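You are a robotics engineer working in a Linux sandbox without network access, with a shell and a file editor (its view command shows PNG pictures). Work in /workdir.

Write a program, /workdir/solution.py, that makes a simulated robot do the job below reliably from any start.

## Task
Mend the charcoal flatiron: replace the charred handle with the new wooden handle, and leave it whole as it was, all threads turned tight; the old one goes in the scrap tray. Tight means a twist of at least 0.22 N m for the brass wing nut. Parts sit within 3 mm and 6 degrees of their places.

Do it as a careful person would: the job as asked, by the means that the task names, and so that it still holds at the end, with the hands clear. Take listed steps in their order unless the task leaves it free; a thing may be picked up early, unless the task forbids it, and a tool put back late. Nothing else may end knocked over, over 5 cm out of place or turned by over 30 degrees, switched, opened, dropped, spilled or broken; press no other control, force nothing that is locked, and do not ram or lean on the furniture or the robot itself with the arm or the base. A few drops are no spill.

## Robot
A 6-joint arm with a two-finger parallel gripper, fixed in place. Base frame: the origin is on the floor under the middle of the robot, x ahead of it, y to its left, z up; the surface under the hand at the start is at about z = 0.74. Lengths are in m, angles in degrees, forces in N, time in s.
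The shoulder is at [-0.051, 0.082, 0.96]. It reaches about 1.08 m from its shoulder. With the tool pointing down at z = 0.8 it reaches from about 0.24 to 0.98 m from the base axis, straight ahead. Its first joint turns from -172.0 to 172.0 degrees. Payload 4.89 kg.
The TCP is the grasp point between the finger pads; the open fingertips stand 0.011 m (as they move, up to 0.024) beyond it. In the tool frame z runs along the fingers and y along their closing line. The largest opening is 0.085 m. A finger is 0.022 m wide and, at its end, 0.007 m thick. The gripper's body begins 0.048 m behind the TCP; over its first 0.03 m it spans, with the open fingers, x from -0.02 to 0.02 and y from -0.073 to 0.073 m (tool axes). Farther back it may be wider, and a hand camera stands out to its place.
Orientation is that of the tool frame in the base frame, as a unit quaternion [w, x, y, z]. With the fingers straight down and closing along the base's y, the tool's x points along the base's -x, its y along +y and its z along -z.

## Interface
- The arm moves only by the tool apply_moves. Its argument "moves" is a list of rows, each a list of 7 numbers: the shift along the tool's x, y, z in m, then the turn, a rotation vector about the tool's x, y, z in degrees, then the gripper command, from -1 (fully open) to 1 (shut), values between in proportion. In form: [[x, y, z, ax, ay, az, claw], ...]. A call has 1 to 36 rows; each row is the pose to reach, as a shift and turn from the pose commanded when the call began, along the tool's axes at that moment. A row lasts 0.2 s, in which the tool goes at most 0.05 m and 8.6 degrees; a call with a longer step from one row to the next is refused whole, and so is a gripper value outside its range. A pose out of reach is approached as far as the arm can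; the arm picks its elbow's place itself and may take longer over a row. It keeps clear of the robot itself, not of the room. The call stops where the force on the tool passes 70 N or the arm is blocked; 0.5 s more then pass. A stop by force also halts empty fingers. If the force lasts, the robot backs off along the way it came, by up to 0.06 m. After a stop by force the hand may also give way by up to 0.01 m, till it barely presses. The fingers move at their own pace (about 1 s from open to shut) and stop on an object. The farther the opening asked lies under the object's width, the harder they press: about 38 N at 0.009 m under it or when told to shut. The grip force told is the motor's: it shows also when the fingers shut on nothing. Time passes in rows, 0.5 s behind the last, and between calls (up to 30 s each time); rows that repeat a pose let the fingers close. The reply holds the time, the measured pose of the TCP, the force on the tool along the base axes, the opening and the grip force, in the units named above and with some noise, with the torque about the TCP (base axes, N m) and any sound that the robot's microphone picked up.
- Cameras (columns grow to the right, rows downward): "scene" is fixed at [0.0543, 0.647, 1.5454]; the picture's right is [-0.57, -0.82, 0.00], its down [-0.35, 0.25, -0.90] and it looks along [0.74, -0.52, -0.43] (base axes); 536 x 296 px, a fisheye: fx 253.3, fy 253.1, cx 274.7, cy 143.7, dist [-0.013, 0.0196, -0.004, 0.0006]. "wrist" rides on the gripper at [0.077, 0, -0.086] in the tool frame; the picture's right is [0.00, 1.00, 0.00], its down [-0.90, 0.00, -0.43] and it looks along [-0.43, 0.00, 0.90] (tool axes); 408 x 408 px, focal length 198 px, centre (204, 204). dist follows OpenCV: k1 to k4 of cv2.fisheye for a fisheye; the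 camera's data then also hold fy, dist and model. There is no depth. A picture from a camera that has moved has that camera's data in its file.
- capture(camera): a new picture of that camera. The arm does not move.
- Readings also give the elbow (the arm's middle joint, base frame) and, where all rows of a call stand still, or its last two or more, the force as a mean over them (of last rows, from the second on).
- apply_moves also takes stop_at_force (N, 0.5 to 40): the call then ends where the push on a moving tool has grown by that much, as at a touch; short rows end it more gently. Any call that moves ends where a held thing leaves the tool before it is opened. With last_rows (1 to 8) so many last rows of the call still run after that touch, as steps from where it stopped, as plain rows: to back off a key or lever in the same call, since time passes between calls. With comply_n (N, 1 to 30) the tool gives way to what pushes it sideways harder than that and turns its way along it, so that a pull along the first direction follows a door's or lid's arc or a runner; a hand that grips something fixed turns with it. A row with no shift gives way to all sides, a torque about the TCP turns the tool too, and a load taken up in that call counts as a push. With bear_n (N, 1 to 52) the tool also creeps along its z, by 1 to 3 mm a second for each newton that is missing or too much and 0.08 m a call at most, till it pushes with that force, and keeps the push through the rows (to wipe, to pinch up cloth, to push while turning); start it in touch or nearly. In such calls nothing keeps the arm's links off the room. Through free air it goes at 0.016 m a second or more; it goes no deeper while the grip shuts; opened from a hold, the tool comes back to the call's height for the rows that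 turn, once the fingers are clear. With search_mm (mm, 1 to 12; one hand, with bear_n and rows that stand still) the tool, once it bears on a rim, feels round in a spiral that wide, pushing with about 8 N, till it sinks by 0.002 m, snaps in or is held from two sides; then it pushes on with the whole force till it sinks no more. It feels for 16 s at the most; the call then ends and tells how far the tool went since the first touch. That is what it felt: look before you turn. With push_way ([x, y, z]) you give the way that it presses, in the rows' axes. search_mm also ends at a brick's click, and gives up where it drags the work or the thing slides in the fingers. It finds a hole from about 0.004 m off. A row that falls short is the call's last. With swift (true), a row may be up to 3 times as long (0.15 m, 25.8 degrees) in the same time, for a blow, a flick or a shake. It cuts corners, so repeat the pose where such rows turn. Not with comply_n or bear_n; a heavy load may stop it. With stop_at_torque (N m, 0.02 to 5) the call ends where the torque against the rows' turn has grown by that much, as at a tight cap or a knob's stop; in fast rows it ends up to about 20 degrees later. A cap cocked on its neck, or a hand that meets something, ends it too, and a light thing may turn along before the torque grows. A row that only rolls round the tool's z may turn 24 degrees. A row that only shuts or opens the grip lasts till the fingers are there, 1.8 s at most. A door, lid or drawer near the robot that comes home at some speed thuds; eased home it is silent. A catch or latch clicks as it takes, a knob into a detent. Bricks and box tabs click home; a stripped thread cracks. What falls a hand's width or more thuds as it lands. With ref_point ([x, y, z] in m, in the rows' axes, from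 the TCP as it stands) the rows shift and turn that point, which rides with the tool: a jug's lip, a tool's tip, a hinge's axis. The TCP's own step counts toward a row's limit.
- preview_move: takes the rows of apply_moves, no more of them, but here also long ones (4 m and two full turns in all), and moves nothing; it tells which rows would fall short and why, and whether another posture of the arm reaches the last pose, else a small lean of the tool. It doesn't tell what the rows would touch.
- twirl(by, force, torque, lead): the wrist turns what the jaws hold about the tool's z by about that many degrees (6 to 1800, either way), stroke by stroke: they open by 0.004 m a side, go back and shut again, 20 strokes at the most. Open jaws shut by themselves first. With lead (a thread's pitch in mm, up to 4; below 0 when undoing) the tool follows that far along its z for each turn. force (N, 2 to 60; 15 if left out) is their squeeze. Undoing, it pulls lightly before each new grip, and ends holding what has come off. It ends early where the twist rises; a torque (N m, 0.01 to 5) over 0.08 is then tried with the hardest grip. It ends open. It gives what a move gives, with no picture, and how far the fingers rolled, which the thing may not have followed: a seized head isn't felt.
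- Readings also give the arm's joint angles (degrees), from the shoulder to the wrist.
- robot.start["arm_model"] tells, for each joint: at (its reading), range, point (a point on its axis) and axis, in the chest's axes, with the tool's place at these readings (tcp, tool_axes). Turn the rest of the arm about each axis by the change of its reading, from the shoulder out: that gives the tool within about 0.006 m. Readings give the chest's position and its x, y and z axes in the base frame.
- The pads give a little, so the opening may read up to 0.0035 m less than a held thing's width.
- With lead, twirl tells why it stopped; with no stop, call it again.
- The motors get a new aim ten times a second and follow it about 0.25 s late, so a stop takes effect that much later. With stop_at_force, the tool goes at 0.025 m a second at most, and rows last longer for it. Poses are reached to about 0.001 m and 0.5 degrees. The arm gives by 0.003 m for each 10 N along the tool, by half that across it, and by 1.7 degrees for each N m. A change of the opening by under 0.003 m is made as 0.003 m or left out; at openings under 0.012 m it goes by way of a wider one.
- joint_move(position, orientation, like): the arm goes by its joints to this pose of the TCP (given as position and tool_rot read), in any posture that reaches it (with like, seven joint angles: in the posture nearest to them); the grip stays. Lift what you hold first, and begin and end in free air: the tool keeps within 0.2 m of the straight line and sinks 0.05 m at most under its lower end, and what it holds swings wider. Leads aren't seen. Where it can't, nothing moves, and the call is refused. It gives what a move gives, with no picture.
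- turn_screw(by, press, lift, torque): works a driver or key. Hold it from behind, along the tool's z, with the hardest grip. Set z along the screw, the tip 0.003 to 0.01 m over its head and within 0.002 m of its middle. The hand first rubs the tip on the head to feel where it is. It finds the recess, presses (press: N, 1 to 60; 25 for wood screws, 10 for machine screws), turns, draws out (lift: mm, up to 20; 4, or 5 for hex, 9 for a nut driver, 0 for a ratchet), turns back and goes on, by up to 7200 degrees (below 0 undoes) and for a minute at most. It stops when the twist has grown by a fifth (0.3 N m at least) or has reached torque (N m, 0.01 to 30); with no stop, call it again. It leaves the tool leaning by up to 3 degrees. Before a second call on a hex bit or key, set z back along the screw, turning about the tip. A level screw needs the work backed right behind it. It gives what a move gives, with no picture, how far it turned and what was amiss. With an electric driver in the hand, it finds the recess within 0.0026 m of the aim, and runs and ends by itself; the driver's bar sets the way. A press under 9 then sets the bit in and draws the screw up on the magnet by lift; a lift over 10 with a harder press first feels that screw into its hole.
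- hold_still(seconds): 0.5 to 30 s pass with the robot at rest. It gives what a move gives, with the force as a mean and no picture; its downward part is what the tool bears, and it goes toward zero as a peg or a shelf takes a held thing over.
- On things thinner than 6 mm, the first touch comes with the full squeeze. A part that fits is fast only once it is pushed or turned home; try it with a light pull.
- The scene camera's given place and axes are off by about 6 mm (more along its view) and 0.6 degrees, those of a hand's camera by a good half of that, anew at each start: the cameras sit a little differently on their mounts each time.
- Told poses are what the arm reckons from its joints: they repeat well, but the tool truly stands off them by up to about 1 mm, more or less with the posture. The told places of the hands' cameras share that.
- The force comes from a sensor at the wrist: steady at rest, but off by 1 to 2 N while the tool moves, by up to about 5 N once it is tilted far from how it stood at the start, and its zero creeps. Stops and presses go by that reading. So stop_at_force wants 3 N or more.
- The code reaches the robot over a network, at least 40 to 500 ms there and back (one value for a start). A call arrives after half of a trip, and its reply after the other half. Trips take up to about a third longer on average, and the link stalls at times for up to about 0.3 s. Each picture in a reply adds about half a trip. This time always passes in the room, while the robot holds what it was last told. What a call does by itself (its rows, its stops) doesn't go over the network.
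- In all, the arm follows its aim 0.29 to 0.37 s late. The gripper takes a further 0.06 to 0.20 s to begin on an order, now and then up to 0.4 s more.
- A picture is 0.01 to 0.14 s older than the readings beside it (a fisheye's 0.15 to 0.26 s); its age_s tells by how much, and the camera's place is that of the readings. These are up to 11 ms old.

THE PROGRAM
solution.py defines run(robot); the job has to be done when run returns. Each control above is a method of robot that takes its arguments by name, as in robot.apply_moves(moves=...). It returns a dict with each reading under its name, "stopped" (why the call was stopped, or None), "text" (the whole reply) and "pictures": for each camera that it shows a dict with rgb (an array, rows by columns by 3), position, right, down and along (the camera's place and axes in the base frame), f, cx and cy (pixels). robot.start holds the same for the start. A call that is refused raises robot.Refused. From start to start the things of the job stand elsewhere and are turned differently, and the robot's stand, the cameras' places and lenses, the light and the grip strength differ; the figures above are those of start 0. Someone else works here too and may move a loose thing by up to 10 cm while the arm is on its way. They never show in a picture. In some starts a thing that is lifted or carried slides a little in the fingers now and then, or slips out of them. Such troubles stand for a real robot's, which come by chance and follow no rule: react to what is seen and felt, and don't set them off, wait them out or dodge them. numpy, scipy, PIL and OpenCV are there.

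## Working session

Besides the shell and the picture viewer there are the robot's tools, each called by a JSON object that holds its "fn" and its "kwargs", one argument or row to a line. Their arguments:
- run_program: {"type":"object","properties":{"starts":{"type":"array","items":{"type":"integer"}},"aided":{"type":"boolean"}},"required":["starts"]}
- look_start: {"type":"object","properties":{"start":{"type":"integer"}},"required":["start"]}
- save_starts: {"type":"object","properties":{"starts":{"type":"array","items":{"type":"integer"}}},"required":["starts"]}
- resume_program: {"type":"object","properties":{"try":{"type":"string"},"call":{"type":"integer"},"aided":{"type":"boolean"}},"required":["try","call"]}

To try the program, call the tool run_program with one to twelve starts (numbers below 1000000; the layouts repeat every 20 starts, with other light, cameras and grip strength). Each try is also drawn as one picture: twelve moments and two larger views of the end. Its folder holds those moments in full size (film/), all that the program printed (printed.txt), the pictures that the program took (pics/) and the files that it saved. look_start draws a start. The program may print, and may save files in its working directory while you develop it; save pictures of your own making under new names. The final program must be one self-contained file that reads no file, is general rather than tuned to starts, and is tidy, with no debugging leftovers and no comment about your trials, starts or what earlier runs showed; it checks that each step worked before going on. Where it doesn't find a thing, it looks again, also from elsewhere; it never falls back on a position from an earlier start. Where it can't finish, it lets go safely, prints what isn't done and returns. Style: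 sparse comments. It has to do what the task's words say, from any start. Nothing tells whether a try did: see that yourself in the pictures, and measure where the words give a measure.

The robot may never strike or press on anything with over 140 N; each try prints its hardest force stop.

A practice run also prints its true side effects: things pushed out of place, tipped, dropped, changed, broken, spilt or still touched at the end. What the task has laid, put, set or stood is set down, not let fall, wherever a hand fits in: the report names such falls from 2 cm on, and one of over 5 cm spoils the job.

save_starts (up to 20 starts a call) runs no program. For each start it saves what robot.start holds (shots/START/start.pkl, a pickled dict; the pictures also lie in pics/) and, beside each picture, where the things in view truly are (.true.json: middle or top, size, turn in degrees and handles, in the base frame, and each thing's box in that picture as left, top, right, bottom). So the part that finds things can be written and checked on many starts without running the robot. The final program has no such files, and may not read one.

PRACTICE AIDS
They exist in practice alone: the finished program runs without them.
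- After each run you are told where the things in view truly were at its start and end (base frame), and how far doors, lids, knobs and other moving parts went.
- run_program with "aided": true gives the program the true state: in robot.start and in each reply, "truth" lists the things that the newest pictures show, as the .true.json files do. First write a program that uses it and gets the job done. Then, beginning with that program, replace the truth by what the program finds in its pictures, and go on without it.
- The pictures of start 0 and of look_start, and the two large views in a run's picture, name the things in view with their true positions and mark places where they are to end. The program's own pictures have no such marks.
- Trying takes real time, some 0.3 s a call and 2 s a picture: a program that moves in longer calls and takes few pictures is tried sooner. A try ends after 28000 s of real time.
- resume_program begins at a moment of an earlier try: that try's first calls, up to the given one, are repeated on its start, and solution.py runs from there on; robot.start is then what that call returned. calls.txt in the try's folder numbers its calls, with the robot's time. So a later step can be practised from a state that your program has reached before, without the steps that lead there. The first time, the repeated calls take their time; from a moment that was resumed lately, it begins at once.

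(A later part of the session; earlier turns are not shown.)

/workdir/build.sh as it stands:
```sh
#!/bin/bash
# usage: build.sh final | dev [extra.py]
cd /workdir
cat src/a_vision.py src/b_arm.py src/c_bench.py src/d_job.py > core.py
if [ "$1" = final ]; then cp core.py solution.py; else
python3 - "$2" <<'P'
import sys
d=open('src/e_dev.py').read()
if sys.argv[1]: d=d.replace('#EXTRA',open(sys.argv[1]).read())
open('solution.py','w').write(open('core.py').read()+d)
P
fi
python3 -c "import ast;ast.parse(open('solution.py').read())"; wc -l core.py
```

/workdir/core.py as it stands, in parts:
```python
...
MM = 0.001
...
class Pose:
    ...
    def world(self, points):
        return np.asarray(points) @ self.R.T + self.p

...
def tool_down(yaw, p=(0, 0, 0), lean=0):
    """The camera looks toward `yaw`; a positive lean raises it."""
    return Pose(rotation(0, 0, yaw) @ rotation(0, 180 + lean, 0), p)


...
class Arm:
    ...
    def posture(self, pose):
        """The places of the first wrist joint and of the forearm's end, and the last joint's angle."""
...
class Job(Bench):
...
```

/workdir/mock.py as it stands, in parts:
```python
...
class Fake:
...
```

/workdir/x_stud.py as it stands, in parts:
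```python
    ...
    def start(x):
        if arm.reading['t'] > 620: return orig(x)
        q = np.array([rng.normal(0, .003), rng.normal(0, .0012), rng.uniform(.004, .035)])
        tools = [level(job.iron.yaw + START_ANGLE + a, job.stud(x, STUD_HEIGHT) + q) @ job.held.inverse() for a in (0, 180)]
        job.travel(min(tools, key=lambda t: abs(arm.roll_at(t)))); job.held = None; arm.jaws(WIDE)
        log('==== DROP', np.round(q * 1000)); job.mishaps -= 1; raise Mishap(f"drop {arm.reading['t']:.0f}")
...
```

```bash
cd /workdir; cat src/d_job.py; cat src/e_dev.py
```

```text
# ---------------------------------------------------------------- the job

NUT_GRIP = 0.0285  # of the TCP above a nut's foot
WING_LAG = 24  # degrees that the wings trail a grip on the hub
START_ANGLE = 28  # a nut started with its wings at this angle ends tight with them along the handle
TIGHT = 0.36


def handle_grips(handle, leans, shifts=(0, -0.025, 0.025)):
    """Each grip's cost, the tool's pose, and that pose in the frame of the face opposite to the hand."""
    flat = rolled(handle, wrap(np.degrees(np.arctan2(-handle.R[2, 1], handle.R[2, 2])), 90))
    base = handle if stands(handle) else flat @ base_of(Body(handle.shape, flat))
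    for yaw, lean, shift, lift in product((0, 180), leans, shifts, (0, 0.002, 0.004)):
        grip = low_grip(yaw, lean, [shift, 0, lift])
        if (base @ grip).tilt > 125:
            yield abs(lean) / 50 + 20 * abs(shift) + 100 * lift, straightened(base @ grip, PADS), grip


class Job(Bench):
    def run(self):
        steps = [('finding the flatiron', self.find_iron), ('measuring it', self.calibrate)]
        steps += [('taking a wing nut off', lambda x=x: self.remove_nut(x)) for x in STUDS]
        steps += [('putting the charred handle in the tray', self.scrap_old_handle),
                  ('clearing the lid', self.clear_lid), ('fitting the new handle', self.fit_new_handle)]
        steps += [('screwing a wing nut on tight', lambda x=x: self.fit_nut(x)) for x in STUDS]
        steps += [('checking that the charred handle lies in the tray', self.scrap_old_handle)]
        for k, (name, step) in enumerate(steps):
            if not self.attempt(name, step):
                print('Not done:', '; '.join(name for name, _ in steps[k:]))
                return
        print('The flatiron is mended.')

    def attempt(self, name, step):
        """Repeats a step, each time from an empty hand, till it reports its end."""
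        limit = self.mishaps + 10
        for _ in range(24):
            try:
                if step():
                    return True
            except (Mishap, self.arm.robot.Refused) as mishap:
                print(f'While {name}: {mishap}')
                self.withdraw()
                self.mishaps += 1
                if self.mishaps == limit:
                    break
        return False

    # ------------------------------------------------------------ the wing nuts

    def stroke(self, nut, sense, most, by_hub=False, pull=0.0):
        """Grips the nut anew and turns it; sense 1 tightens. Returns the nut's new pose and the angle."""
        arm = self.arm
        back = arm.aim.yaw - nut.yaw - (0 if by_hub else 90)
        start = wrap(sense * (arm.wrist + back) + ROLL_LIMIT - 90, 180) - ROLL_LIMIT + 90
        back, angle = sense * start - arm.wrist, min(most, ROLL_LIMIT - start)
        end, shut = back + sense * angle, SHUT if by_hub else PINCH
        x, y, z = arm.aim.local(nut.p + NUT_GRIP * UP)
        rows = [[0, 0, 0, 0, 0, 0, WIDE], [x, y, z, 0, 0, 0, WIDE]]
        rows += [[x, y, z, 0, 0, a, WIDE] for a in [*roll_steps(0, back), back]]
        rows += [[x, y, z, 0, 0, back, shut], [x, y, z - pull, 0, 0, back, shut]]
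        rows += [[x, y, z - pull, 0, 0, a, shut] for a in [*roll_steps(back, end), end, end, end]]
        arm.run(rows)
        recentred = nut.p + at_height(np.clip(arm.force, -6, 6) * 0.08 * MM, -sense * angle / 360 * PITCH)
        return level(nut.yaw - sense * angle, recentred), angle

    def rise(self, nut):
        return nut.p[2] - self.iron.p[2] - HANDLE_END

    def wings_held(self):
        return self.arm.gripping and self.arm.opening > 0.0335

    def let_go_and_look(self, x):
        self.arm.jaws(WIDE)
        self.arm.move(Pose(self.arm.aim.R, self.stud(x, 0.06)))
        view = self.arm.look()
        self.arm.tare()
        self.track_iron(view)
        nut = self.nut_on(x, view, 0.25)
        if not nut:
            raise Mishap('the wing nut was not made out on its stud')
        return nut

    def remove_nut(self, x):
        arm = self.arm
        self.survey()
        nut = self.nut_on(x, self.look_at_stud(x))
        if not nut:
            return not self.nut_on(x, self.look_from(self.iron.yaw, self.stud(x, 0.07), WIDE))
        if self.rise(nut) < 2 * MM:
            self.stroke(nut, -1, WING_LAG + 40, by_hub=True)
        else:  # one that has fallen back on its stud jams unless it is first turned in
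            self.stroke(nut, 1, 90)
        nut = self.let_go_and_look(x)
        for _ in range(2 * THREAD_TURNS + 6):
            nut, _ = self.stroke(nut, -1, 180, pull=2 * MM)
            if not self.wings_held():
                raise Mishap('the fingers slid off the wings')
            if not arm.bear(-2, 4.5 * MM):
                break
            arm.move(Pose(arm.aim.R, nut.p + NUT_GRIP * UP))
        else:
            raise Mishap('the wing nut does not come off')
        if arm.move(arm.aim.raised(0.015), step=2 * MM, stop_at_force=8) and arm.force[2] < -4:
            raise Mishap('the wing nut is still on its thread')
        self.held = Body(NUT, tool_down(90, NUT_GRIP * UP).inverse())
        arm.move(arm.aim.raised(0.015))
        self.look_at_held()
        self.put_aside()
        return True

    def find_nut(self, near):
        """Looks closely at each brass spot in turn, the nearest first, and at the iron's lid."""
        tried = []
        for k, view in enumerate(self.overviews()):
            spots = [body for body in self.loose if body.shape is NUT] + list(self.detect(view, NUT, 0.15))
            for rough in sorted(spots, key=lambda nut: apart(nut.p, near)):
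                if all(apart(rough.p, p) > 0.02 for p in tried):
                    tried.append(rough.p)
                    nut = self.examine_nut(rough)
                    if nut and (nut.support > 0.45 or self.board.covers(nut.p, -0.03)):
                        return nut
            if k % 3 == 0 and (nut := self.nut_on_iron()):
                return nut
        raise Mishap('no loose wing nut is in sight')

    def take_nut(self, near):
        """Takes an upright nut by its wings, or else brings one nearer to lying that way; tells which it did."""
        nut = self.find_nut(near)
        if nut.tilt < 45:
            options = [(0, [nut @ tool_down(yaw, NUT_GRIP * UP)]) for yaw in (90, -90)]
        else:
            tips = self.floor_at(nut.world([0, 0, 0.010])) - 3.5 * MM * UP
            yaws = [bearing(-nut.R[:, 2])] if nut.tilt < 170 else [nut.yaw + 90, nut.yaw - 90]
            options = [(0, [low_grip(yaw, 0, tips)]) for yaw in yaws]
        if nut.support < 0.45 or not (best := self.choose(options, WIDE, nut)):
            return self.free_nut(nut)
        self.take(nut, best[0][0], PINCH)
        if nut.tilt > 45:
            self.put_aside(low_grip(0, 68))
        return nut.tilt < 45

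    def free_nut(self, nut):
        """Grips a nut any way that the fingers fit, and sets it down in the open."""
        middle = nut.world([0, 0, 0.007])
        spot = self.floor_at(middle) if self.hiding(nut) else at_height(middle, nut.p[2])
        ways = product(range(0, 360, 15), (0, 6, -6, 12, -12, -25, 25, 40, 60, 72), (0, -6, 6, -10, 10))
        options = [(abs(lean) / 100 + aside ** 2 / 200, [level(yaw, spot) @ low_grip(0, lean, [aside * MM, 0, 0])])
                   for yaw, lean, aside in ways]
        if not (best := self.choose(options, WIDER, nut)):
            raise Mishap('the fingers do not fit round the wing nut')
        self.take(Body(NUT, Pose(p=spot)), best[0][0], SHUT, blind=True)
        self.put_aside()

    def pick_off_handle(self, nut):
        grips = [nut @ low_grip(yaw) for yaw in (0, 180)]
        self.take(nut, min(grips, key=lambda tool: abs(self.arm.roll_at(tool))), SHUT, blind=True)
        self.put_aside()

    def clear_lid(self):
        """A nut that has fallen on the lid is easiest to get at while the handle is off."""
        if nut := self.nut_on_lid(self.survey()):
            self.free_nut(nut)
        return not nut

    def start_nut(self, x):
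        """Sets the held nut on the stud and turns it till the thread holds. Returns its pose and the angle."""
        arm = self.arm
        for _ in range(3):
            tool = level(self.iron.yaw + START_ANGLE, self.stud(x, STUD_HEIGHT)) @ self.held.inverse()
            wings = START_ANGLE + (0 if -ROLL_LIMIT < arm.roll_at(tool) < 180 - ROLL_LIMIT else 180)

            def on_stud():
                nut = level(self.iron.yaw + wings, self.stud(x, STUD_HEIGHT))
                return straightened(nut @ self.held.inverse(), self.held.p)

            self.travel(on_stud().raised(0.012))
            view, seen = self.look_at_held()
            self.track_iron(view, [seen])
            if seen.tilt > 12 or abs(self.held.p[0]) > 0.006 or not self.wings_held():
                raise Mishap('the wing nut sits askew in the fingers')
            arm.move(on_stud().raised(0.005))
            if not arm.touch(0.012, force=3, step=MM):
                raise Mishap('the stud was not felt under the wing nut')
            angle, axis, start = min(150, ROLL_LIMIT - arm.wrist), self.stud(x), arm.aim
            arc = [start.inverse() @ level(-a, axis) @ Pose(start.R, start.p - axis)
                   for a in [*np.linspace(0, angle, 20)[1:], angle, angle]]
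            arm.run([[*step.p, *rotation_vector(step.R), PINCH] for step in arc])
            pressed = arm.aim
            if arm.bear(-2.5, 7.5 * MM):
                arm.move(pressed.raised(MM))
                self.held = None
                return level(self.iron.yaw + wings - angle, self.stud(x, STUD_HEIGHT - 1.4 * MM)), angle
        raise Mishap('the thread does not catch')

    def tighten(self, x):
        """Turns the nut by its hub till it is tight, and on to where the wings lie along the handle if that is near."""
        arm = self.arm
        for _ in range(2 * THREAD_TURNS + 4):
            nut = self.let_go_and_look(x)
            self.stroke(nut, 1, 10, by_hub=True)
            while arm.gripping and arm.wrist < ROLL_LIMIT - 3:
                to_line = (arm.aim.yaw + WING_LAG - self.iron.yaw) % 180
                if arm.twist > TIGHT and (arm.twist > 0.75 or not 2 < to_line < 25):
                    return
                step = 20 if arm.twist < 0.12 else np.clip(to_line, 2, 7)
                arm.roll(min(step, ROLL_LIMIT - arm.wrist), settle=2)
        raise Mishap('the wing nut does not get tight')

    def fit_nut(self, x):
        arm = self.arm
        self.survey()
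        view = self.look_at_stud(x)
        nut = self.nut_on(x, view)
        if nut and self.rise(nut) > 4 * MM:
            self.remove_nut(x)
            return False
        if not nut and (toppled := self.nut_on_handle(x, view)):
            self.pick_off_handle(toppled)
            return False
        if not nut:
            if not self.take_nut(self.stud(x)):
                return False
            nut, turned = self.start_nut(x)
            while (left := 360 * THREAD_TURNS - 40 - turned) > 30:
                nut, angle = self.stroke(nut, 1, min(180, left))
                turned += angle
                if not self.wings_held() or arm.twist > 0.15:
                    break
        self.tighten(x)
        if abs(self.rise(self.let_go_and_look(x))) > 2.5 * MM:
            raise Mishap('the wing nut is not down on the handle')
        return True

    # ------------------------------------------------------------ the handles

    def take_handle(self, handle, targets):
        """Takes the handle for one of the targets and returns that, or else only moves it into the open."""
        options = [(cost, [tool, target @ grip], target) for target in targets
                   for cost, tool, grip in handle_grips(handle, (0, -15, 15, -25, 30))]
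        if not (best := self.choose(options, WIDE, handle)):
            return self.free_handle(handle)
        self.take(handle, best[0][0], SHUT)
        return best[1]

    def free_handle(self, handle):
        """Lays a handle down in the open; one that stands is gripped from its top side, to lie upright."""
        grips = handle_grips(handle, [45] if stands(handle) else (0, -15, 15, 30), (0, -0.025, 0.025, -0.06, 0.06))
        if not (best := self.choose([(cost, [tool]) for cost, tool, _ in grips], WIDE, handle)):
            return self.push_clear(handle)
        self.take(handle, best[0][0], SHUT)
        self.look_at_held()
        self.put_aside()

    def push_clear(self, handle):
        """Pushes a handle along its length, out of a place where the fingers do not fit round it."""
        arm, options = self.arm, []
        hands = [(abs(lean) / 200 + abs(tip) / 100 + 20 * abs(aside),
                  Pose(rotation(0, tip, 0), [0, aside, MM + abs(tip) / 8 * MM]) @ low_grip(side, lean))
                 for side, lean, tip, aside in product((90, -90), (0, 12, -12, 25), (0, -25, 25), (0, -0.007, 0.007))]
        for yaw, way in product((0, 180), (0.04, 0.08, 0.12, 0.16)):
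            track = level(handle.yaw + yaw, centre(handle))
            line = track.world([[x - HANDLE_HALF_LENGTH, 0, 0] for x in np.linspace(-0.024, way - 0.008, 5)])
            height = max([self.floor_at(p)[2] for p in line] + [handle.corners()[:, 2].min()])
            moved = track.world([[way, 0, 0], [way + HANDLE_HALF_LENGTH, 0, 0]])
            room = np.minimum(self.clearance(moved, handle), 0.08)
            if room.min() > 0.012:
                cost = way - 20 * room[0] + (not self.board.covers(moved[0]))
                options += [(cost + more, [level(track.yaw, at_height(p, height)) @ hand for p in line])
                            for more, hand in hands]
        if not (best := self.choose(options, SHUT, handle)):
            raise Mishap(f'the fingers do not fit round the {handle.shape.name}')
        first, *_, last = best[0]
        self.travel(first.backed(0.05), SHUT)
        arm.move(first, step=0.004, stop_at_force=6)
        if np.linalg.norm(arm.aim.p - first.p) < 0.008:
            arm.move(Pose(arm.aim.R, arm.aim.p + last.p - first.p), step=0.005, stop_at_force=8)
        arm.move(arm.aim.backed(0.05), step=0.012)

    def in_tray(self, handle):
        return self.tray.covers(handle.corners()) and handle.corners()[:, 2].max() < self.tray.p[2] + 0.04

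    def scrap_old_handle(self):
        arm = self.arm
        handle = self.find_handle(OLD)
        if not self.tray:
            self.tray = next((tray for view in self.overviews() for tray in self.detect(view, TRAY, 0.45)), None)
            raise Mishap('the tray was not in sight')
        if self.in_tray(handle):
            self.overview()
            return True
        if self.seated(handle):
            handle = Body(OLD, self.iron)
        if target := self.take_handle(handle, [self.tray @ level(yaw, TRAY_FLOOR * UP) for yaw in (90, -90)]):
            self.travel((target @ self.natural_grip()).raised(0.09))
            view, seen = self.look_at_held()
            tray = next(view.spots(TRAY, self.tray, (0.12, 0.12), 0.3, [seen, *self.bulk()], unseen=0.6), None)
            if not tray or apart(tray.p, self.tray.p) > 0.03:
                raise Mishap('the tray has moved')
            self.set_down(target @ self.natural_grip())
        return False

    def stand_on_end(self, handle):
        """A handle that lies wrong is stood on its end, where it can be gripped from its top side."""
        options = [(cost, [tool]) for cost, tool, _ in handle_grips(handle, (-20, -30))]
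        if not (best := self.choose(options, WIDE, handle)):
            return self.free_handle(handle)
        self.take(handle, best[0][0], SHUT)
        self.look_at_held()
        upper_end = np.sign(self.held.R[0, 0])
        standing = Pose(rotation(0, -90 * upper_end, 0), HANDLE_HALF_LENGTH * UP) @ Pose(p=-CORE)
        self.put_aside(standing @ self.held.inverse(), [standing @ low_grip(0 if upper_end > 0 else 180, 45)])

    def fit_new_handle(self):
        arm = self.arm
        handle = self.find_handle(NEW)
        if self.seated(handle):
            return True
        if not stands(handle) and base_of(handle).tilt > 45:
            self.stand_on_end(handle)
            return False
        target = self.take_handle(handle, [self.iron @ level(yaw) for yaw in (0, 180)])
        if not target:
            return False
        flip = level(wrap(target.yaw - self.iron.yaw))

        def on_posts():
            return straightened(self.iron @ flip @ self.held.inverse(), self.held.p)

        if abs(arm.opening - HANDLE_WIDTH) > 1.2 * MM:
            raise Mishap('the new handle sits askew in the fingers')
        for search in (False, True):
            self.travel(on_posts().raised(STUD_HEIGHT + 0.012))
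            view, seen = self.look_at_held()
            self.track_iron(view, [seen])
            tool = on_posts()
            arm.move(tool.raised(STUD_HEIGHT + 0.005))
            arm.touch(STUD_HEIGHT + 0.01, force=5, step=2 * MM)
            if search and arm.tool.p[2] > tool.p[2] + 0.012:
                arm.run([[0, 0, 0, 0, 0, 0, SHUT]] * 4, bear_n=8, search_mm=3, push_way=list(-UP @ arm.aim.R))
                arm.aim = arm.tool
            elif 0.003 < arm.tool.p[2] - tool.p[2] < 0.015:
                arm.bear(10, 0.015)
            if arm.tool.p[2] < tool.p[2] + 0.005:
                break
            arm.move(arm.aim.raised(0.025), step=0.005)
        else:
            raise Mishap('the new handle does not go over the studs')
        arm.move(Pose(arm.aim.R, at_height(arm.aim.p, arm.tool.p[2])))
        self.let_go()
        self.note(Body(NEW, self.iron))
        return False


def run(robot):
    Job(robot).run()


# ================================================================ development wrapper
import pickle, sys, time, traceback
_log = open('log.txt', 'w'); _shots = []; _truth = [None]
def log(*a): print(*a, file=_log, flush=True)
def _who():
    f = sys._getframe(2); names = []
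    while f:
        if isinstance(f.f_locals.get('self'), (Job, Arm)) and f.f_code.co_name not in ('run', 'attempt', 'wrapped'): names.append(f.f_code.co_name)
        f = f.f_back
    return '.'.join(reversed(names))
def _fmt(b):
    if b is None: return 'None'
    s = f"{b.shape.name} p{np.round(b.p*1000,1)} y{b.yaw:.1f} t{b.tilt:.1f} s{b.support:.2f}"
    c = b.world(np.mean([np.vstack(b.shape.parts).min(0), np.vstack(b.shape.parts).max(0)], 0))
    T = [t for t in (_truth[0] or []) if b.shape.name.split()[0] in t['name'] and 'centre' in t]
    if T and b.support:
        t = min(T, key=lambda t: np.linalg.norm(c - t['centre'])); s += f"  TRUE d{np.round((c-t['centre'])*1000,1)} y{t['yaw']} t{t['tilt']}"
    return s
class _Robot:
    def __init__(s, robot):
        s.r, s.Refused, s.start, s.n = robot, robot.Refused, dict(robot.start), 0
        if 'arm_model' not in s.start:
            s.start = dict(robot.hold_still(seconds=0.5)); s.start['arm_model'] = {'point': [[0.06, 0, 0]]}
            s.start['pictures'] = robot.capture(camera='wrist')['pictures']
        s.last = s.start
    def __getattr__(s, name):
        def call(**kw):
            r = getattr(s.r, name)(**kw); s.n += 1
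            if name == 'capture':
                _truth[0] = r.get('truth'); _shots.append(dict(s.last, pictures=r['pictures'], truth=r.get('truth'), tag=_who()))
                log(f'#{s.n} SHOT {len(_shots)-1} {_who()}')
            else:
                s.last = r
                extra = [l.replace("the force on the tool changed by as much as was asked; the commanded pose now lies on the row's line, as far along as the tool got", 'force')[:200] for l in r['text'].split('\n') if l.split(':')[0] not in ('t','position','tool_rot','contact_force','moment','opening','grip_force','joint angles','elbow','chest position','chest axes','mean force',"joints allow a turn about the tool's z of")]
                if name != 'hold_still':
                    w, x, y, z = r['tool_rot']; P = Pose(Rotation.from_quat([x, y, z, w]).as_matrix(), r['position'])
                    log(f"#{s.n} t{r['t']:.0f} {_who()} p{np.round(P.p*1000,1)} y{wrap(P.yaw+180):.1f} l{180-P.tilt:.1f} j{r['joint angles'][6]:.0f} F{np.round(np.array(r.get('mean force', r['contact_force'])),1)} M{r['moment'][2]} o{r['opening']*1000:.1f} g{r['grip_force']:.0f}", *extra)
            return r
        return call
_best_fit = best_fit
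def best_fit(views, shape, guesses, *a, **k):
    b = _best_fit(views, shape, guesses, *a, **k); log('      fit', _fmt(b)); return b
def _wrap(name):
    f = getattr(Job, name)
    def wrapped(self, *a, **k):
        try: return f(self, *a, **k)
        except Mishap as e: log('!!!! MISHAP', name, e); raise
        finally:
            if name in ('calibrate', 'track_iron', 'survey') and self.iron: log('      iron', _fmt(self.iron), '| tray', _fmt(self.tray))
            if name == 'calibrate': log('      eye', self.arm.eye.R.tolist(), self.arm.eye.p.tolist()); _eyes.append((self.arm.eye.R, self.arm.eye.p, self.iron.R, self.iron.p.copy()))
            if name == 'look_at_held': log('      held', np.round(self.held.p*1000,1), np.round(rotation_vector(self.held.R),1))
    setattr(Job, name, wrapped)
_eyes = []
for _n in ('calibrate', 'track_iron', 'survey', 'look_at_held', 'remove_nut', 'fit_nut', 'scrap_old_handle', 'fit_new_handle', 'find_iron'): _wrap(_n)
def main(job): job.run()
#EXTRA
def run(robot):
    r = _Robot(robot)
    try: main(Job(r))
    except Exception: traceback.print_exc(file=sys.stdout)
    finally:
        print('t', r.last['t']); pickle.dump(dict(shots=_shots, eyes=_eyes), open('shots.pkl', 'wb'))
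```

```bash
cd /workdir; cat src/a_vision.py
```

```text
"""Replaces the flatiron's charred handle with the new one, guided by the wrist camera and by touch."""
from contextlib import suppress
from itertools import chain, islice, product

import cv2
import numpy as np
from scipy.spatial.transform import Rotation

MM = 0.001
UP = np.array([0.0, 0.0, 1.0])


class Mishap(Exception):
    """A step went wrong and has to be begun again."""


# ---------------------------------------------------------------- geometry

def rotation(x, y, z):
    return cv2.Rodrigues(np.radians(np.array([x, y, z], float)))[0]


def rotation_vector(R):
    return np.degrees(Rotation.from_matrix(R).as_rotvec())


def bearing(v):
    return np.degrees(np.arctan2(v[1], v[0]))


def wrap(angle, period=360):
    return (angle + period / 2) % period - period / 2


def at_height(p, z):
    return np.array([p[0], p[1], z])


def apart(p, q):
    return np.hypot(p[0] - q[0], p[1] - q[1])


def ramp(x, zero, one):
    return np.clip((x - zero) / (one - zero), 0, 1)


class Pose:
    def __init__(self, R=np.eye(3), p=(0, 0, 0)):
        self.R, self.p = R, np.array(p, float)

    def __matmul__(self, other):
        return Pose(self.R @ other.R, self.world(other.p))

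    def inverse(self):
        return Pose(self.R.T, -self.p @ self.R)

    def world(self, points):
        return np.asarray(points) @ self.R.T + self.p

    def local(self, points):
        return (np.asarray(points) - self.p) @ self.R

    def raised(self, height):
        return Pose(self.R, self.p + height * UP)

    def backed(self, distance):
        return Pose(self.R, self.world([0, 0, -distance]))

    @property
    def yaw(self):
        return bearing(self.R[:, 0])

    @property
    def tilt(self):
        return np.degrees(np.arccos(np.clip(self.R[2, 2], -1, 1)))


def gap(a, b):
    """How far apart two poses are; a degree counts as 1.5 mm."""
    return np.linalg.norm(a.p - b.p) + 1.5 * MM * np.linalg.norm(rotation_vector(a.R.T @ b.R))


def level(yaw, p=(0, 0, 0)):
    return Pose(rotation(0, 0, yaw), p)


def tool_down(yaw, p=(0, 0, 0), lean=0):
    """The camera looks toward `yaw`; a positive lean raises it."""
    return Pose(rotation(0, 0, yaw) @ rotation(0, 180 + lean, 0), p)


# ---------------------------------------------------------------- the things (sizes in mm)

def box(x0, x1, y, z0, z1):
    return prism([(x0, y), (x1, y)], z0, z1)


def prism(half_outline, z0, z1):
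    return np.array([[x, side * y, z] for x, y in half_outline for side in (-1, 1) for z in (z0, z1)], float)


def mirrored(points, x_signs=(-1, 1)):
    return np.vstack([np.array(points, float) * [x, y, 1] for x in x_signs for y in (-1, 1)])


def disc(radius, z):
    a = np.arange(16) * np.pi / 8
    return np.column_stack([radius * np.cos(a), radius * np.sin(a), np.full(16, z)])


def colours(rgb):
    r, g, b = np.moveaxis(rgb, -1, 0)
    return (r - g) / (r + g + 4), (g - b) / (g + b + 4), (r + g + b) / 3


def teal(red, yellow, light):
    return ramp(red, -0.08, -0.14) * ramp(abs(yellow), 0.11, 0.07)


def brass(red, yellow, light):
    return ramp(yellow, 0.24, 0.36)


def lit_brass(red, yellow, light):
    return ramp(yellow, 0.24, 0.36) * ramp(red, 0.02, 0.07)


def wood(red, yellow, light):
    return ramp(red, 0.06, 0.10) * ramp(yellow, 0.37, 0.29)


def steel(red, yellow, light):
    return ramp(abs(red) + abs(yellow), 0.10, 0.05) * ramp(light, 65, 95)


def charcoal(red, yellow, light):
    return ramp(abs(red) + abs(yellow), 0.17, 0.10) * ramp(light, 95, 75)


def uneven(red, yellow, light):
    shade = np.log(light + 20)
    return ramp(cv2.GaussianBlur(abs(shade - cv2.GaussianBlur(shade, (0, 0), 1.5)), (0, 0), 1), 0.015, 0.04)


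class Shape:
    """Convex parts, a test of their colour, and the RGB directions in which their outline stands out."""

    def __init__(self, name, parts, colour=None, *hues):
        self.name, self.colour, self.hues = name, colour, np.float32(hues).T
        self.parts = [part * MM for part in parts]
        self.low, self.high = (np.array([end(part, 0) for part in self.parts]) for end in (np.min, np.max))


class Body(Pose):
    def __init__(self, shape, pose):
        super().__init__(pose.R, pose.p)
        self.shape, self.support = shape, 0.0

    def corners(self):
        return self.world(np.vstack(self.shape.parts))

    def distance(self, points):
        q = self.local(points)[..., None, :]
        return np.linalg.norm(q - np.clip(q, self.shape.low, self.shape.high), axis=-1).min(-1)

    def covers(self, points, margin=0.0):
        return np.all(abs(self.local(points)[..., :2]) < self.shape.high.max(0)[:2] - margin)


# The iron's origin lies midway between the tops of its posts, x toward the nose; other things' lie at their foot.
LID = [(-87.6, 0), (-87.6, 29.7), (-83.5, 45.5), (-54, 51.3), (-14, 52.4), (26, 48.4), (62, 38), (95, 20.8),
       (120.1, 1.5)]
IRON = Shape('flatiron', [prism(LID, -45.2, -43.6), box(-92.5, -88, 23.5, -48, -45)], lit_brass, (0.5, 0.5, -1))
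ROUND_LID = Shape('all round the lid', [np.array([(k * x, side * k * y, -43) for x, y in edge for k in (0.94, 3)])
                                        for edge in zip(LID, LID[1:]) for side in (-1, 1)])
FIXTURES = Shape('posts and latch', [box(97, 122, 12, -60, -20)] + [part + [x, 0, 0] for x in (-68, 68) for part in (
    box(-13, 13, 13, -44, -38), box(-9, 9, 9, -44, 16), box(-18, 18, 14, 16, 34))])
SILHOUETTE = Shape('body', [prism(LID, -120, -42), box(-93, -86, 25, -56, -42)])
HULL = Shape('hull', [box(x0, x1, y, -120, -43.6) for x0, x1, y in (
    (-94, -84, 42), (-84, 30, 53), (30, 50, 48), (50, 66, 42), (66, 82, 36), (82, 98, 28), (98, 121, 19))])
HANDLE_PARTS = [mirrored([(x, y, z) for x, y in ((81.1, 7), (79.7, 9.7), (77, 11)) for z in (0.2, 15.3)]),
                mirrored([(43, 10, 0), (41.6, 14.05, 4.5), (43, 14.05, 14.2), (43, 13.2, 17.7), (43.7, 10.5, 20.6),
                          (48.2, 11, 15.3), (48.9, 11, 0.2)])]
OLD = Shape('charred handle', HANDLE_PARTS, charcoal, (0, -1, 0), (-0.6, 0, 0.6))
NEW = Shape('new handle', HANDLE_PARTS, wood, (1, -1.3, 0.5), (0.1, -0.25, -0.25), (0.3, -0.1, -0.6))
WING = [(x, 1.9, z) for x, z in ((6, 2.3), (14.7, 6.3), (17.7, 12.7), (17.4, 16.7), (13.6, 18.6), (6, 8.9))]
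NUT_PARTS = [np.vstack([disc(7.9, 0), disc(6.35, 10)]), mirrored(WING, [1]), mirrored(WING, [-1])]
NUT = Shape('wing nut', NUT_PARTS, brass, (0.2, 0.2, -1))
NUT_ON_BRASS = Shape('wing nut', NUT_PARTS, uneven)
TRAY = Shape('scrap tray', [box(-60, 60, 110, 20, 24)], steel)
TRAY_WALLS = Shape('walls', [box(x - 5, x + 5, 115, 0, 24) for x in (-60, 60)]
                   + [box(-65, 65, 5, 0, 24) + [0, y, 0] for y in (-110, 110)])
BOARD = Shape('work board', [box(-318.1, 318.1, 128.3, 0, 0)], teal, (-1, 0.3, 0.7))

TABLE_GUESS = 0.74
BOARD_THICKNESS, POST_HEIGHT, LID_DROP, TRAY_FLOOR = 0.012, 0.120, 0.042, 0.004
STUDS, STUD_HEIGHT = (-0.068, 0.068), 0.023
HANDLE_END, HANDLE_TOP, HANDLE_WIDTH, HANDLE_HALF_LENGTH = 0.016, 0.0208, 0.028, 0.081
CORE = np.array([0, 0, HANDLE_TOP / 2])  # the middle of a handle, and about that of a nut
PITCH, THREAD_TURNS = 0.001, 6


# ---------------------------------------------------------------- vision

def hull_order(px):
    return cv2.convexHull(px.astype(np.float32), returnPoints=False)[:, 0]


def edge_normals(polygon):
    edge = np.roll(polygon, -1, 0) - polygon
    length = np.linalg.norm(edge, axis=1) + 1e-9
    return edge[:, ::-1] * [1, -1] / length[:, None], length


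def outside(px, polygon):
    normals, _ = edge_normals(polygon)
    return (px @ normals.T - np.sum(normals * polygon, 1)).max(1)


class View:
    """A wrist picture, white-balanced on the board. `eye` is the camera's pose in the tool frame."""

    def __init__(self, picture, tool, opening, eye):
        self.tool, self.eye = tool, eye
        self.f, self.centre = picture['f'], np.array([picture['cx'], picture['cy']]) - 0.5
        self.rgb = picture['rgb'].astype(np.float32)
        board = self.rgb[teal(*colours(cv2.blur(self.rgb, (5, 5)))) > 0.9]
        if len(board) > 1000:
            self.rgb *= np.float32([66, 100, 102.5]) / np.median(board, 0)
        out = [0, opening / MM / 2, 0]
        finger = [box(-11, 11, 4, -12, 25) + out + [0, 4, 0], box(-18, 18, 20, -48, -8) + out + [0, 20, 0]]
        hand = [part * [1, side, 1] for part in finger for side in (-1, 1)] + [box(-20, 20, 110, -70, -48)]
        self.screens = self.polygons(Body(Shape('hand', hand), tool))

    def project(self, points):
        q = (self.tool @ self.eye).local(points)
        return self.centre + self.f * q[:, :2] / np.maximum(q[:, 2:], 0.005)

    def cast(self, px, z):
        camera = self.tool @ self.eye
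        rays = np.column_stack([(px - self.centre) / self.f, np.ones(len(px))]) @ camera.R.T
        return camera.p + rays * (z - camera.p[2]) / np.minimum(rays[:, 2:], -0.05)

    def polygons(self, body):
        return [px[hull_order(px)] for px in (self.project(body.world(part)) for part in body.shape.parts)]

    def masked(self, image, hidden_by):
        image, hidden = np.float32(image), np.zeros(image.shape, np.uint8)
        for polygon in self.screens + [polygon for body in hidden_by for polygon in self.polygons(body)]:
            cv2.fillConvexPoly(hidden, np.int32(np.clip(polygon, -9999, 9999)), 1)
        return image * (1 - cv2.dilate(hidden, np.ones((5, 5))))

    def likeness(self, colour, hidden_by=()):
        return self.masked(colour(*colours(cv2.GaussianBlur(self.rgb, (0, 0), 0.8))), hidden_by)

    def sample(self, image, points):
        px = self.project(points.reshape(-1, 3)).astype(np.float32).reshape(*points.shape[:2], 2)
        return cv2.remap(image, px[..., 0], px[..., 1], cv2.INTER_LINEAR)

    def spots(self, shape, near, span, least, hidden_by=(), unseen=0.0):
        """Rough level poses within `span` (x, y) of `near` where the shape's footprint has its colour, best first.

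        `unseen` is how far hidden places count as having that colour.
        """
        size = max(np.linalg.norm(part[:, :2], axis=1).max() for part in shape.parts)
        cell, heights = min(size / 14, 0.003), shape.parts[0][:, 2]
        x, y = np.meshgrid(*(np.arange(-half - size, half + size, cell) for half in span))
        plane = near.world(np.stack([x, y, 0 * x + (2 * heights.max() + heights.min()) / 3], -1))
        plan = self.sample(self.likeness(shape.colour, hidden_by), plane)
        plan += unseen * (1 - self.sample(self.masked(np.ones(self.rgb.shape[:2]), hidden_by), plane))
        half, score, yaws = int(size / cell) + 6, np.zeros_like(plan), np.zeros_like(plan)
        for yaw in range(0, 180, 5):
            footprint = np.zeros((2 * half + 1, 2 * half + 1), np.float32)
            for part in shape.parts:
                px = level(yaw).world(part)[:, :2] / cell + half
                cv2.fillConvexPoly(footprint, np.int32(16 * px[hull_order(px)]), 1, shift=4)
            rim = cv2.dilate(footprint, np.ones((11, 11))) - cv2.dilate(footprint, np.ones((3, 3)))
            match = cv2.filter2D(plan, -1, footprint / footprint.sum() - rim / rim.sum())
            yaws[match > score] = yaw
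            score = np.maximum(score, match)
        score[(abs(x) > span[0]) | (abs(y) > span[1])] = 0
        for _ in range(6):
            i = np.unravel_index(score.argmax(), score.shape)
            if score[i] > least:
                yield Body(shape, near @ level(yaws[i], [x[i], y[i], 0]))
            score[np.hypot(x - x[i], y - y[i]) < 1.4 * size] = 0

    def outline(self, body, screens):
        """Points on the body's visible outline, in its own frame, with their outward normals in the picture."""
        polygons, points, normals = self.polygons(body), [], []
        for k, part in enumerate(body.shape.parts):
            corners = part[hull_order(self.project(body.world(part)))]
            normal, length = edge_normals(polygons[k])
            run = np.r_[0, np.cumsum(length)]
            s = np.linspace(0, run[-1], int(np.clip(run[-1] / 2, 12, 400)))[1:-1]
            j = np.searchsorted(run, s) - 1
            t = ((s - run[j]) / length[j])[:, None]
            on_edge = corners[j] * (1 - t) + np.roll(corners, -1, 0)[j] * t
            px = self.project(body.world(on_edge))
            seen = np.all((px > 4) & (px < np.array(self.rgb.shape[1::-1]) - 5), 1)
            for other in polygons[:k] + polygons[k + 1:]:
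                seen &= outside(px, other) > -0.3
            for screen in screens:
                seen &= outside(px, screen) > 2
            points.append(on_edge[seen])
            normals.append(normal[j][seen])
        return np.vstack(points), np.vstack(normals)

    def edges(self, px, normals, hues, reach):
        """Where one of the hues falls most steeply along each normal, and how steeply."""
        s, profile = np.arange(-reach - 1, reach + 1.1, 0.5), 0
        for side in (-1, 0, 1):
            at = np.float32((px + side * normals[:, ::-1] * [1, -1])[:, None] + s[:, None] * normals[:, None])
            profile += cv2.remap(self.rgb, at[..., 0], at[..., 1], cv2.INTER_LINEAR, None, cv2.BORDER_REPLICATE) / 3
        fall, s = ((profile[:, :-4] + profile[:, 1:-3] - profile[:, 3:-1] - profile[:, 4:]) @ hues).max(-1), s[2:-2]
        i = np.clip(np.argmax(fall * (1 - 0.3 * (s / reach) ** 2), 1), 1, len(s) - 2)
        a, b, c = (fall[np.arange(len(px)), i + k] for k in (-1, 0, 1))
        offset = s[i] + 0.5 * np.clip(0.5 * (a - c) / np.minimum(a - 2 * b + c, -1e-3), -1, 1)
        return px + offset[:, None] * normals, b


def fit(views, bodies, slack, reaches=(7, 4, 2.5, 2), axes=np.eye(3)):
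    """Moves bodies till their outlines lie on the pictures' edges; `support` is the share that then does.

    `bodies` run from front to back. `slack` holds, for those that may move (the camera may be one), the
    likely error along and about the axes, in mm and degrees.
    """
    start = {body: Pose(body.R, body.p) for body in slack}
    x = np.zeros(6 * len(slack))

    def misfit(x, marks):
        for body, d in zip(slack, x.reshape(-1, 6)):
            d = d * slack[body]
            body.R, body.p = rotation(*axes @ d[3:]) @ start[body].R, start[body].p + axes @ d[:3] * MM
        return np.concatenate([[]] + [np.sum((view.project(body.world(points)) - found) * normals, 1)
                                      for view, body, points, normals, found in marks])

    for reach in reaches:
        marks, expected = [], dict.fromkeys(slack, 5)
        for view in views:
            screens = list(view.screens)
            for body in bodies:
                points, normals = view.outline(body, screens) if body in slack else ([], [])
                if len(points):
                    found, strength = view.edges(view.project(body.world(points)), normals, body.shape.hues, reach)
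                    clear = strength > 14
                    marks.append((view, body, points[clear], normals[clear], found[clear]))
                    expected[body] += len(points)
                screens += view.polygons(body)
        for _ in range(4):
            r = misfit(x, marks)
            J = np.column_stack([(misfit(x + 0.01 * e, marks) - r) / 0.01 for e in np.eye(len(x))])
            weighted = J.T / (1 + (5 * r / reach) ** 2)
            x -= np.linalg.solve(weighted @ J + np.eye(len(x)), weighted @ r + x)
        misfit(x, marks)
    for body in slack:
        body.support = np.sum(abs(misfit(x, [mark for mark in marks if mark[1] is body])) < 0.7) / expected[body]


def best_fit(views, shape, guesses, slack, hidden_by=(), **options):
    bodies = [Body(shape, guess) for guess in guesses]
    for body in bodies:
        fit(views, [*hidden_by, body], {body: slack}, **options)
    return max(bodies, key=lambda body: body.support, default=Body(shape, Pose()))


def trace_handle(views, handle, hidden_by):
    """Shifts and turns a handle till its middle line has its colour in all views, from end to end and no farther."""
    images = [cv2.GaussianBlur(view.likeness(handle.shape.colour, hidden_by), (0, 0), 3) for view in views]
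    along, random = np.linspace(-1.35, 1.35, 37), np.random.default_rng(0)
    weights = np.where(abs(along) < 1, 1, -2)
    mean, spread = np.r_[handle.world(CORE), handle.R[:, 0]], np.diag([0.025] * 3 + [0.3] * 3) ** 2
    for _ in range(14):
        lines = random.multivariate_normal(mean, spread, 3000)
        lines[:, 3:] /= np.linalg.norm(lines[:, 3:], axis=1)[:, None]
        points = lines[:, None, :3] + HANDLE_HALF_LENGTH * along[:, None] * lines[:, None, 3:]
        score = sum(view.sample(image, points) @ weights for view, image in zip(views, images))
        best = lines[np.argsort(-score)[:80]]
        mean, spread = best.mean(0), 1.5 * np.cov(best.T)
    R = Rotation.align_vectors([mean[3:]], [handle.R[:, 0]])[0].as_matrix() @ handle.R
    return Pose(R, mean[:3] - R @ CORE)


def rolled(handle, angle):
    R = rotation(angle, 0, 0)
    return handle @ Pose(R, CORE - R @ CORE)


def resting_nuts():
    """The ways that a wing nut comes to rest round the origin: on its foot, on its side, on its wings."""
    for tilt, roll in ((0, 0), (97, 15), (97, -15), (121, 0), (180, 0)):
        R = rotation(tilt, 0, 0) @ rotation(0, 0, roll)
        corners = Body(NUT, Pose(R)).corners()
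        rest = Pose(R, -at_height(R @ [0, 0, 0.008], corners[:, 2].min()))
        yield from (level(yaw) @ rest for yaw in range(0, 360 if tilt % 180 else 180, 20))
```

```bash
cd /workdir; grep -h -i "leant\|lean" runs/025_start67/log.txt | cut -c1-330 | head; grep -l -i "leant" runs/*/log.txt; echo; grep -n "MISHAP" runs/025_start65/log.txt | head -20; cat mock.py; cat lg.sh ph.sh
```

```text
#118 t254 take_nut.put_aside.set_down.touch.move.follow p[186.9 649.5 775.4] y-59.4 l67.8 j129 F[-1.6  2.5 -1.7] M-0.03 o35.1 g34 the forearm leant on something, up to 57 N hardest press of base, trunk or arm so far: 57 N
#119 t255 take_nut.put_aside.set_down.touch.move.follow p[187.1 649.6 775.7] y-58.8 l67.7 j129 F[-1.5  2.6 -2.1] M-0.02 o35.1 g34 the forearm leant on something, up to 78 N hardest press of base, trunk or arm so far: 77 N stops so far: 1 stopped in row 3: the arm was blocked (forearm on something outside); the commanded pose is 
#120 t256 take_nut.put_aside.set_down.touch.bear.move.follow p[187.3 649.7 776. ] y-58.5 l67.9 j129 F[-1.5  2.6 -2. ] M0.01 o35.1 g34 the forearm leant on something, up to 59 N hardest press of base, trunk or arm so far: 77 N stops so far: 1
#121 t258 take_nut.put_aside.set_down.touch.bear.move.follow p[187.3 649.7 776.2] y-58.3 l67.9 j129 F[-1.5  2.6 -2. ] M0.01 o35.1 g34 the forearm leant on something, up to 72 N hardest press of base, trunk or arm so far: 77 N stops so far: 1
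#122 t259 take_nut.put_aside.set_down.touch.bear.move.follow p[187.5 649.8 776.3] y-58.1 l67.9 j129 F[-1.5  2.5 -2. ] M-0.01 o35.1 g34 the forearm leant on something, up to 82 N hardest press of base, trunk or arm so far: 82 N stops so far: 2 stopped in row 2: the arm was blocked (forearm on something outside); the commanded pos
#123 t261 withdraw.lift.move.follow p[204.5 622.2 788.7] y-58.1 l67.9 j122 F[-1.4  2.7 -2.3] M-0.01 o35.1 g34 the forearm leant on something, up to 26 N hardest press of base, trunk or arm so far: 82 N stops so far: 2
#245 t492 take_nut.put_aside.set_down.touch.move.follow p[187.3 650.2 790.5] y-58.8 l68.3 j129 F[-0.5  2.3 -2. ] M0.07 o35.7 g29 the forearm leant on something, up to 77 N hardest press of base, trunk or arm so far: 82 N stops so far: 3 stopped in row 13: the arm was blocked (forearm on something outside); the commanded pose is 
#249 t499 take_nut.put_aside.set_down.touch.move.follow p[187.4 650.6 791.8] y-57.5 l68.5 j130 F[-0.6  2.2 -2.7] M0.05 o35.7 g29 the forearm leant on something, up to 75 N hardest press of base, trunk or arm so far: 82 N stops so far: 4 stopped in row 7: the arm was blocked (forearm on something outside); the commanded pose is n
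#253 t506 take_nut.put_aside.set_down.touch.move.follow p[187.7 651.  792.8] y-56.6 l68.5 j130 F[-1.3  2.7 -2.5] M0.0 o35.7 g30 the forearm leant on something, up to 77 N hardest press of base, trunk or arm so far: 82 N stops so far: 5 stopped in row 7: the arm was blocked (forearm on something outside); the commanded pose is no
#257 t514 take_nut.put_aside.set_down.touch.move.follow p[187.6 651.3 792.9] y-56.2 l68.6 j129 F[-1.7  2.3 -1.9] M-0.06 o35.7 g30 the forearm leant on something, up to 79 N hardest press of base, trunk or arm so far: 82 N stops so far: 6 stopped in row 7: the arm was blocked (forearm on something outside); the commanded pose is 
runs/022_start67/log.txt
runs/025_start67/log.txt

import pickle,time,sys
from core import *
import core
class Fake:
    class Refused(Exception): pass
    def __init__(s,n):
        s.start=pickle.load(open(f'shots/{n}/start.pkl','rb')); s.r=dict(s.start); s.arm=None; s.t=0
        w,x,y,z=s.r['tool_rot']; s.P=Pose(Rotation.from_quat([x,y,z,w]).as_matrix(),s.r['position']); s.verbose=False; s.width=.085
    def apply_moves(s,moves,**o):
        assert 1<=len(moves)<=36
        prev=Pose()
        for m in moves:
            q=Pose(rotation(*m[3:6]),m[:3]); d=prev.inverse()@q; rv=rotation_vector(d.R)
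            assert np.linalg.norm(d.p)<=0.05 and (np.linalg.norm(rv)<=8.6 or np.linalg.norm(rv[:2])<1e-3),(d.p,rv)
            prev=q
        s.P=s.P@prev; s.t+=0.2*len(moves)+.7
        x,y,z,w=Rotation.from_matrix(s.P.R).as_quat(); wd=(1-moves[-1][6])/2*.085
        s.r=dict(s.r,position=s.P.p.tolist(),tool_rot=[w,x,y,z],stopped=None,text='',opening=max(wd,.028),grip_force=30*(wd<.028))
        s.r['joint angles']=[0]*6+[s.arm.roll_at(s.P)]
        if s.verbose: print('   ',sys._getframe(4).f_code.co_name,len(moves),np.round(s.P.p*1000),'yaw %.0f lean %.0f j %.0f'%(wrap(s.P.yaw+180),180-s.P.tilt,s.r['joint angles'][-1]))
        return s.r
def job(n,iron,yaw):
    f=Fake(n); j=Job(f); f.arm=j.arm
    j.iron=Body(IRON,level(yaw,[*iron,.872])); j.board=Body(BOARD,j.iron@Pose(p=[0.006,0.01,-.12])); j.tray=Body(TRAY,j.iron@level(0,[-.229,.005,-.12]))
    j.arm.look=lambda:None; j.look_at_held=lambda:(None,None)
    def touch(depth,**k): j.arm.move(j.arm.aim.raised(-.03)); return True
    j.arm.touch=touch
    def bf(views,shape,guesses,*a,**k):
        b=Body(shape,list(guesses)[0]); b.support=1; return b
    core.best_fit=bf
    return j,f
if __name__=='__main__':
  for n,iron,yaw in ((0,(.426,.655),180),(7,(.476,.705),180),(5,(.326,.755),180),(6,(.645,.376),-90),(1,(.376,-.645),180)):
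    j,f=job(n,iron,yaw); f.verbose=len(sys.argv)>1 and n==int(sys.argv[1])
    def do(name,fn):
        t=time.time(); t0=f.t
        try: r=fn(); msg=''
        except Mishap as e: r=None; msg='MISHAP '+str(e); j.held=None
        print(n,name,'cpu %.1f sim %.0f'%(time.time()-t,f.t-t0),msg,[(b.shape.name[:3],np.round(j.iron.local(b.p)*1000).astype(int).tolist(),int(b.tilt)) for b in j.loose]); return r
    fl=lambda x,y,yaw=0: j.iron@level(yaw,[x,y,-.12])
    j.loose=[Body(OLD,j.iron),Body(NEW,fl(.25,0,40))]
    do('overview',j.overview)
    for x in STUDS:
        j.travel(tool_down(bearing(j.outward())+50,j.stud(x,.07)),PINCH); j.held=Body(NUT,tool_down(90,NUT_GRIP*UP).inverse())
        do('nut aside',j.put_aside)
    t=do('take old',lambda:j.take_handle(Body(OLD,j.iron),[j.tray@level(y,TRAY_FLOOR*UP) for y in (90,-90)]))
    do('tray',lambda:(j.travel((t@j.natural_grip()).raised(.09)),j.set_down(t@j.natural_grip())))
    h=Body(NEW,rolled(fl(.25,0,40),180)); j.note(h)
    do('looks',lambda:[j.look_at(centre(h),bearing(j.outward())+s,45,.18) for s in(-60,60)])
    do('stand',lambda:j.stand_on_end(h)); h=j.loose[-1]
    do('looks',lambda:[j.look_at(centre(h),bearing(j.outward())+s,45,.18) for s in(-60,60)])
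    do('lay',lambda:j.take_handle(h,[j.iron]))
    for side in (1,-1):
        h=Body(NEW,fl(-.01,side*.07)); j.note(h); do('beside',lambda:j.take_handle(h,[j.iron]))
    h=Body(NEW,j.iron@level(0,[0,.03,-LID_DROP])); j.note(h); t=do('lid',lambda:j.take_handle(h,[j.iron]))
    if j.held: do('posts',lambda:j.travel((j.iron@j.held.inverse()).raised(.035))); j.held=None; j.note(Body(NEW,j.iron)); j.arm.move(j.arm.aim.raised(.05))
    for nm,p in (('wall',fl(0,.063)),('wall',fl(0,-.063)),('under',j.iron@Pose(p=[0,0,-LID_DROP])),('heel',fl(-.11,0))):
        j.loose=[b for b in j.loose if b.shape is not NUT]; do(nm,lambda:j.free_nut(Body(NUT,p)))
    nut=Body(NUT,fl(.2,0,30)@Pose(rotation(99,0,0),[0,.007,.0079])); nut.support=1; j.find_nut=lambda near:nut
    do('right',lambda:j.take_nut(None))
#!/bin/bash
# lg.sh run from to [width]: condensed log
sed -E 's/<lambda>\.//; s/\.look_from//; s/\.overviews//; s/\.overview//; s/ \| tray.*//; s/; the commanded pose is now the measured one//; s/\.travel(\.move)?\.follow//; s/\.follow//; s/\.move//; s/ M-?0\.0[0-9]? / /; s/  +/ /g; s/\[ /[/g; s/[a-z_]+\.([a-z_]+\.[a-z_]+ p\[)/\1/g; s/[a-z_]+\.([a-z_]+\.[a-z_]+ p\[)/\1/g' runs/$1/log.txt | grep -n "" | sed -n "$2,$3p" | grep -v "work board\|iron flatiron\|SHOT.*survey" | grep -E "${5:-.}" | cut -c1-${4:-150}
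#!/bin/bash
# phases of a run: time at each change of top-level step, and the mishaps
awk '/MISHAP/ {printf " [!! %s]", substr($0,13,70)} /^#[0-9]+ t[0-9]+ /{s=$3; sub(/^<lambda>\./,"",s); split(s,a,"."); k=a[1]; if(a[2]~/^(find_nut|take_nut|start_nut|tighten|stand_on_end|find_handle|take_handle|put_aside)$/) k=k"."a[2]; if(k!=last){printf " %s:%s", substr($2,2), k; last=k}} END{print ""}' runs/$1/log.txt | sed 's/scrap_old_handle/OLD/g; s/fit_new_handle/NEW/g; s/remove_nut/RM/g; s/fit_nut/FIT/g; s/_handle//g; s/_nut//g'
```

```bash
cd /workdir; ./build.sh dev >/dev/null; sed -n '/^#11[4-9] /p;/^#24[1-6] /p' runs/025_start67/log.txt | cut -c1-200; cat > t_fore.py <<'E'
from mock import *
f=Fake(7); j=Job(f)
print(f.start['arm_model']); print(j.arm.shoulder)
for p,y,l in (((186.9,649.5,775.4),-59.4,67.8),((187.3,650.2,790.5),-58.8,68.3),((187.7,651,792.8),-56.6,68.5)):
    P=tool_down(y,np.array(p)*MM,l); print(np.round(np.array(j.arm.posture(P)[:2])*1000), np.round(P.world([0,0,-.242])*1000))
E
python3 t_fore.py; ls runs/025_start67 runs/025_start67/film; grep -i "table" runs/025_start67/*.txt | grep -v "^runs/025_start67/log" | head -5 | cut -c1-300
```

```text
#114 t242 take_nut.take.lift.move.follow p[173.2 590.7 809.6] y85.2 l0.2 j-19 F[-0.2  0.1 -0.8] M-0.01 o35.1 g35
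#115 t246 take_nut.put_aside.set_down.travel.follow p[183.2 632.6 807.6] y-19.6 l0.3 j87 F[-0.4  0.1 -0.3] M-0.01 o35.1 g35
#116 t249 take_nut.put_aside.set_down.travel.follow p[186.9 649.3 807.8] y-60.1 l67.8 j129 F[-1.7  2.6 -2.3] M-0.03 o35.1 g34
#117 t251 take_nut.put_aside.set_down.move.follow p[187.  649.2 802.5] y-60.3 l67.7 j129 F[-1.   2.5 -2. ] M0.05 o35.1 g35
#118 t254 take_nut.put_aside.set_down.touch.move.follow p[186.9 649.5 775.4] y-59.4 l67.8 j129 F[-1.6  2.5 -1.7] M-0.03 o35.1 g34 the forearm leant on something, up to 57 N hardest press of base, trun
#119 t255 take_nut.put_aside.set_down.touch.move.follow p[187.1 649.6 775.7] y-58.8 l67.7 j129 F[-1.5  2.6 -2.1] M-0.02 o35.1 g34 the forearm leant on something, up to 78 N hardest press of base, trun
#241 t480 take_nut.take.lift.move.follow p[175.7 592.9 809.5] y31.7 l0.3 j34 F[ 0.1 -0.3 -0.8] M-0.02 o35.7 g30 hardest press of base, trunk or arm so far: 82 N stops so far: 2
#242 t484 take_nut.put_aside.set_down.travel.follow p[185.1 640.6 808.1] y-44.7 l0.1 j112 F[ 0.9 -0.5 -0.7] M-0.02 o35.7 g29 hardest press of base, trunk or arm so far: 82 N stops so far: 2
#243 t487 take_nut.put_aside.set_down.travel.follow p[186.7 649.9 807.8] y-60.0 l68.0 j130 F[-0.5  2.7 -2.1] M0.11 o35.7 g29 hardest press of base, trunk or arm so far: 82 N stops so far: 2
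#244 t488 take_nut.put_aside.set_down.move.follow p[186.2 649.6 802.7] y-60.2 l68.2 j130 F[-1.   2.1 -1.7] M0.03 o35.7 g29 hardest press of base, trunk or arm so far: 82 N stops so far: 2
#245 t492 take_nut.put_aside.set_down.touch.move.follow p[187.3 650.2 790.5] y-58.8 l68.3 j129 F[-0.5  2.3 -2. ] M0.07 o35.7 g29 the forearm leant on something, up to 77 N hardest press of base, trunk
#246 t494 take_nut.put_aside.set_down.touch.bear.move.follow p[187.3 650.2 789.3] y-58.8 l68.3 j130 F[-0.6  2.1 -2. ] M0.08 o35.7 g30 hardest press of base, trunk or arm so far: 82 N stops so far: 3
{'at': [75.65, 14.0, 0.0, 81.81, 95.85, 90.03, 75.65], 'range': [[-170.0, 170.0], [-95.0, 112.0], [0.0, 0.0], [2.0, 164.0], [-66.0, 273.0], [-170.0, 170.0], [-175.0, 175.0]], 'point': [[0.06, 0.0, 0.0], [-0.0737, 0.0342, 0.0], [-0.0737, 0.0342, 0.0], [0.0787, 0.1014, 0.4124], [0.1753, 0.4792, 0.3727], [0.0523, 0.5107, 0.3727], [0.0771, 0.6076, 0.2728]], 'axis': [[0.0, 0.0, 1.0], [-0.9688, 0.2478, 0.0], [0.0, 0.0, 0.0], [-0.9688, 0.2478, 0.0], [0.9688, -0.2478, 0.0], [-0.2478, -0.9688, -0.0007], [0.0006, 0.0005, -1.0]], 'slides': [False, False, False, False, False, False, False], 'tcp': [0.0772, 0.6077, 0.1307], 'tool_axes': [[-1.0, -0.0001, -0.0006], [-0.0001, 1.0, 0.0005], [0.0006, 0.0005, -1.0]]}
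[6.000e-02 1.000e-04 9.601e-01]
[[245. 397. 810.]
 [343. 306. 810.]] [301. 457. 867.]
[[248. 398. 824.]
 [345. 307. 824.]] [304. 458. 880.]
[[253. 400. 831.]
 [350. 309. 831.]] [312. 463. 881.]
runs/025_start67:
calls.txt
film
film.png
log.txt
pics
printed.txt
shots.pkl
solution.py

runs/025_start67/film:
00_0s.png
01_28s.png
02_75s.png
03_105s.png
04_136s.png
05_173s.png
06_249s.png
07_313s.png
08_392s.png
09_488s.png
10_677s.png
11_769s.png
```

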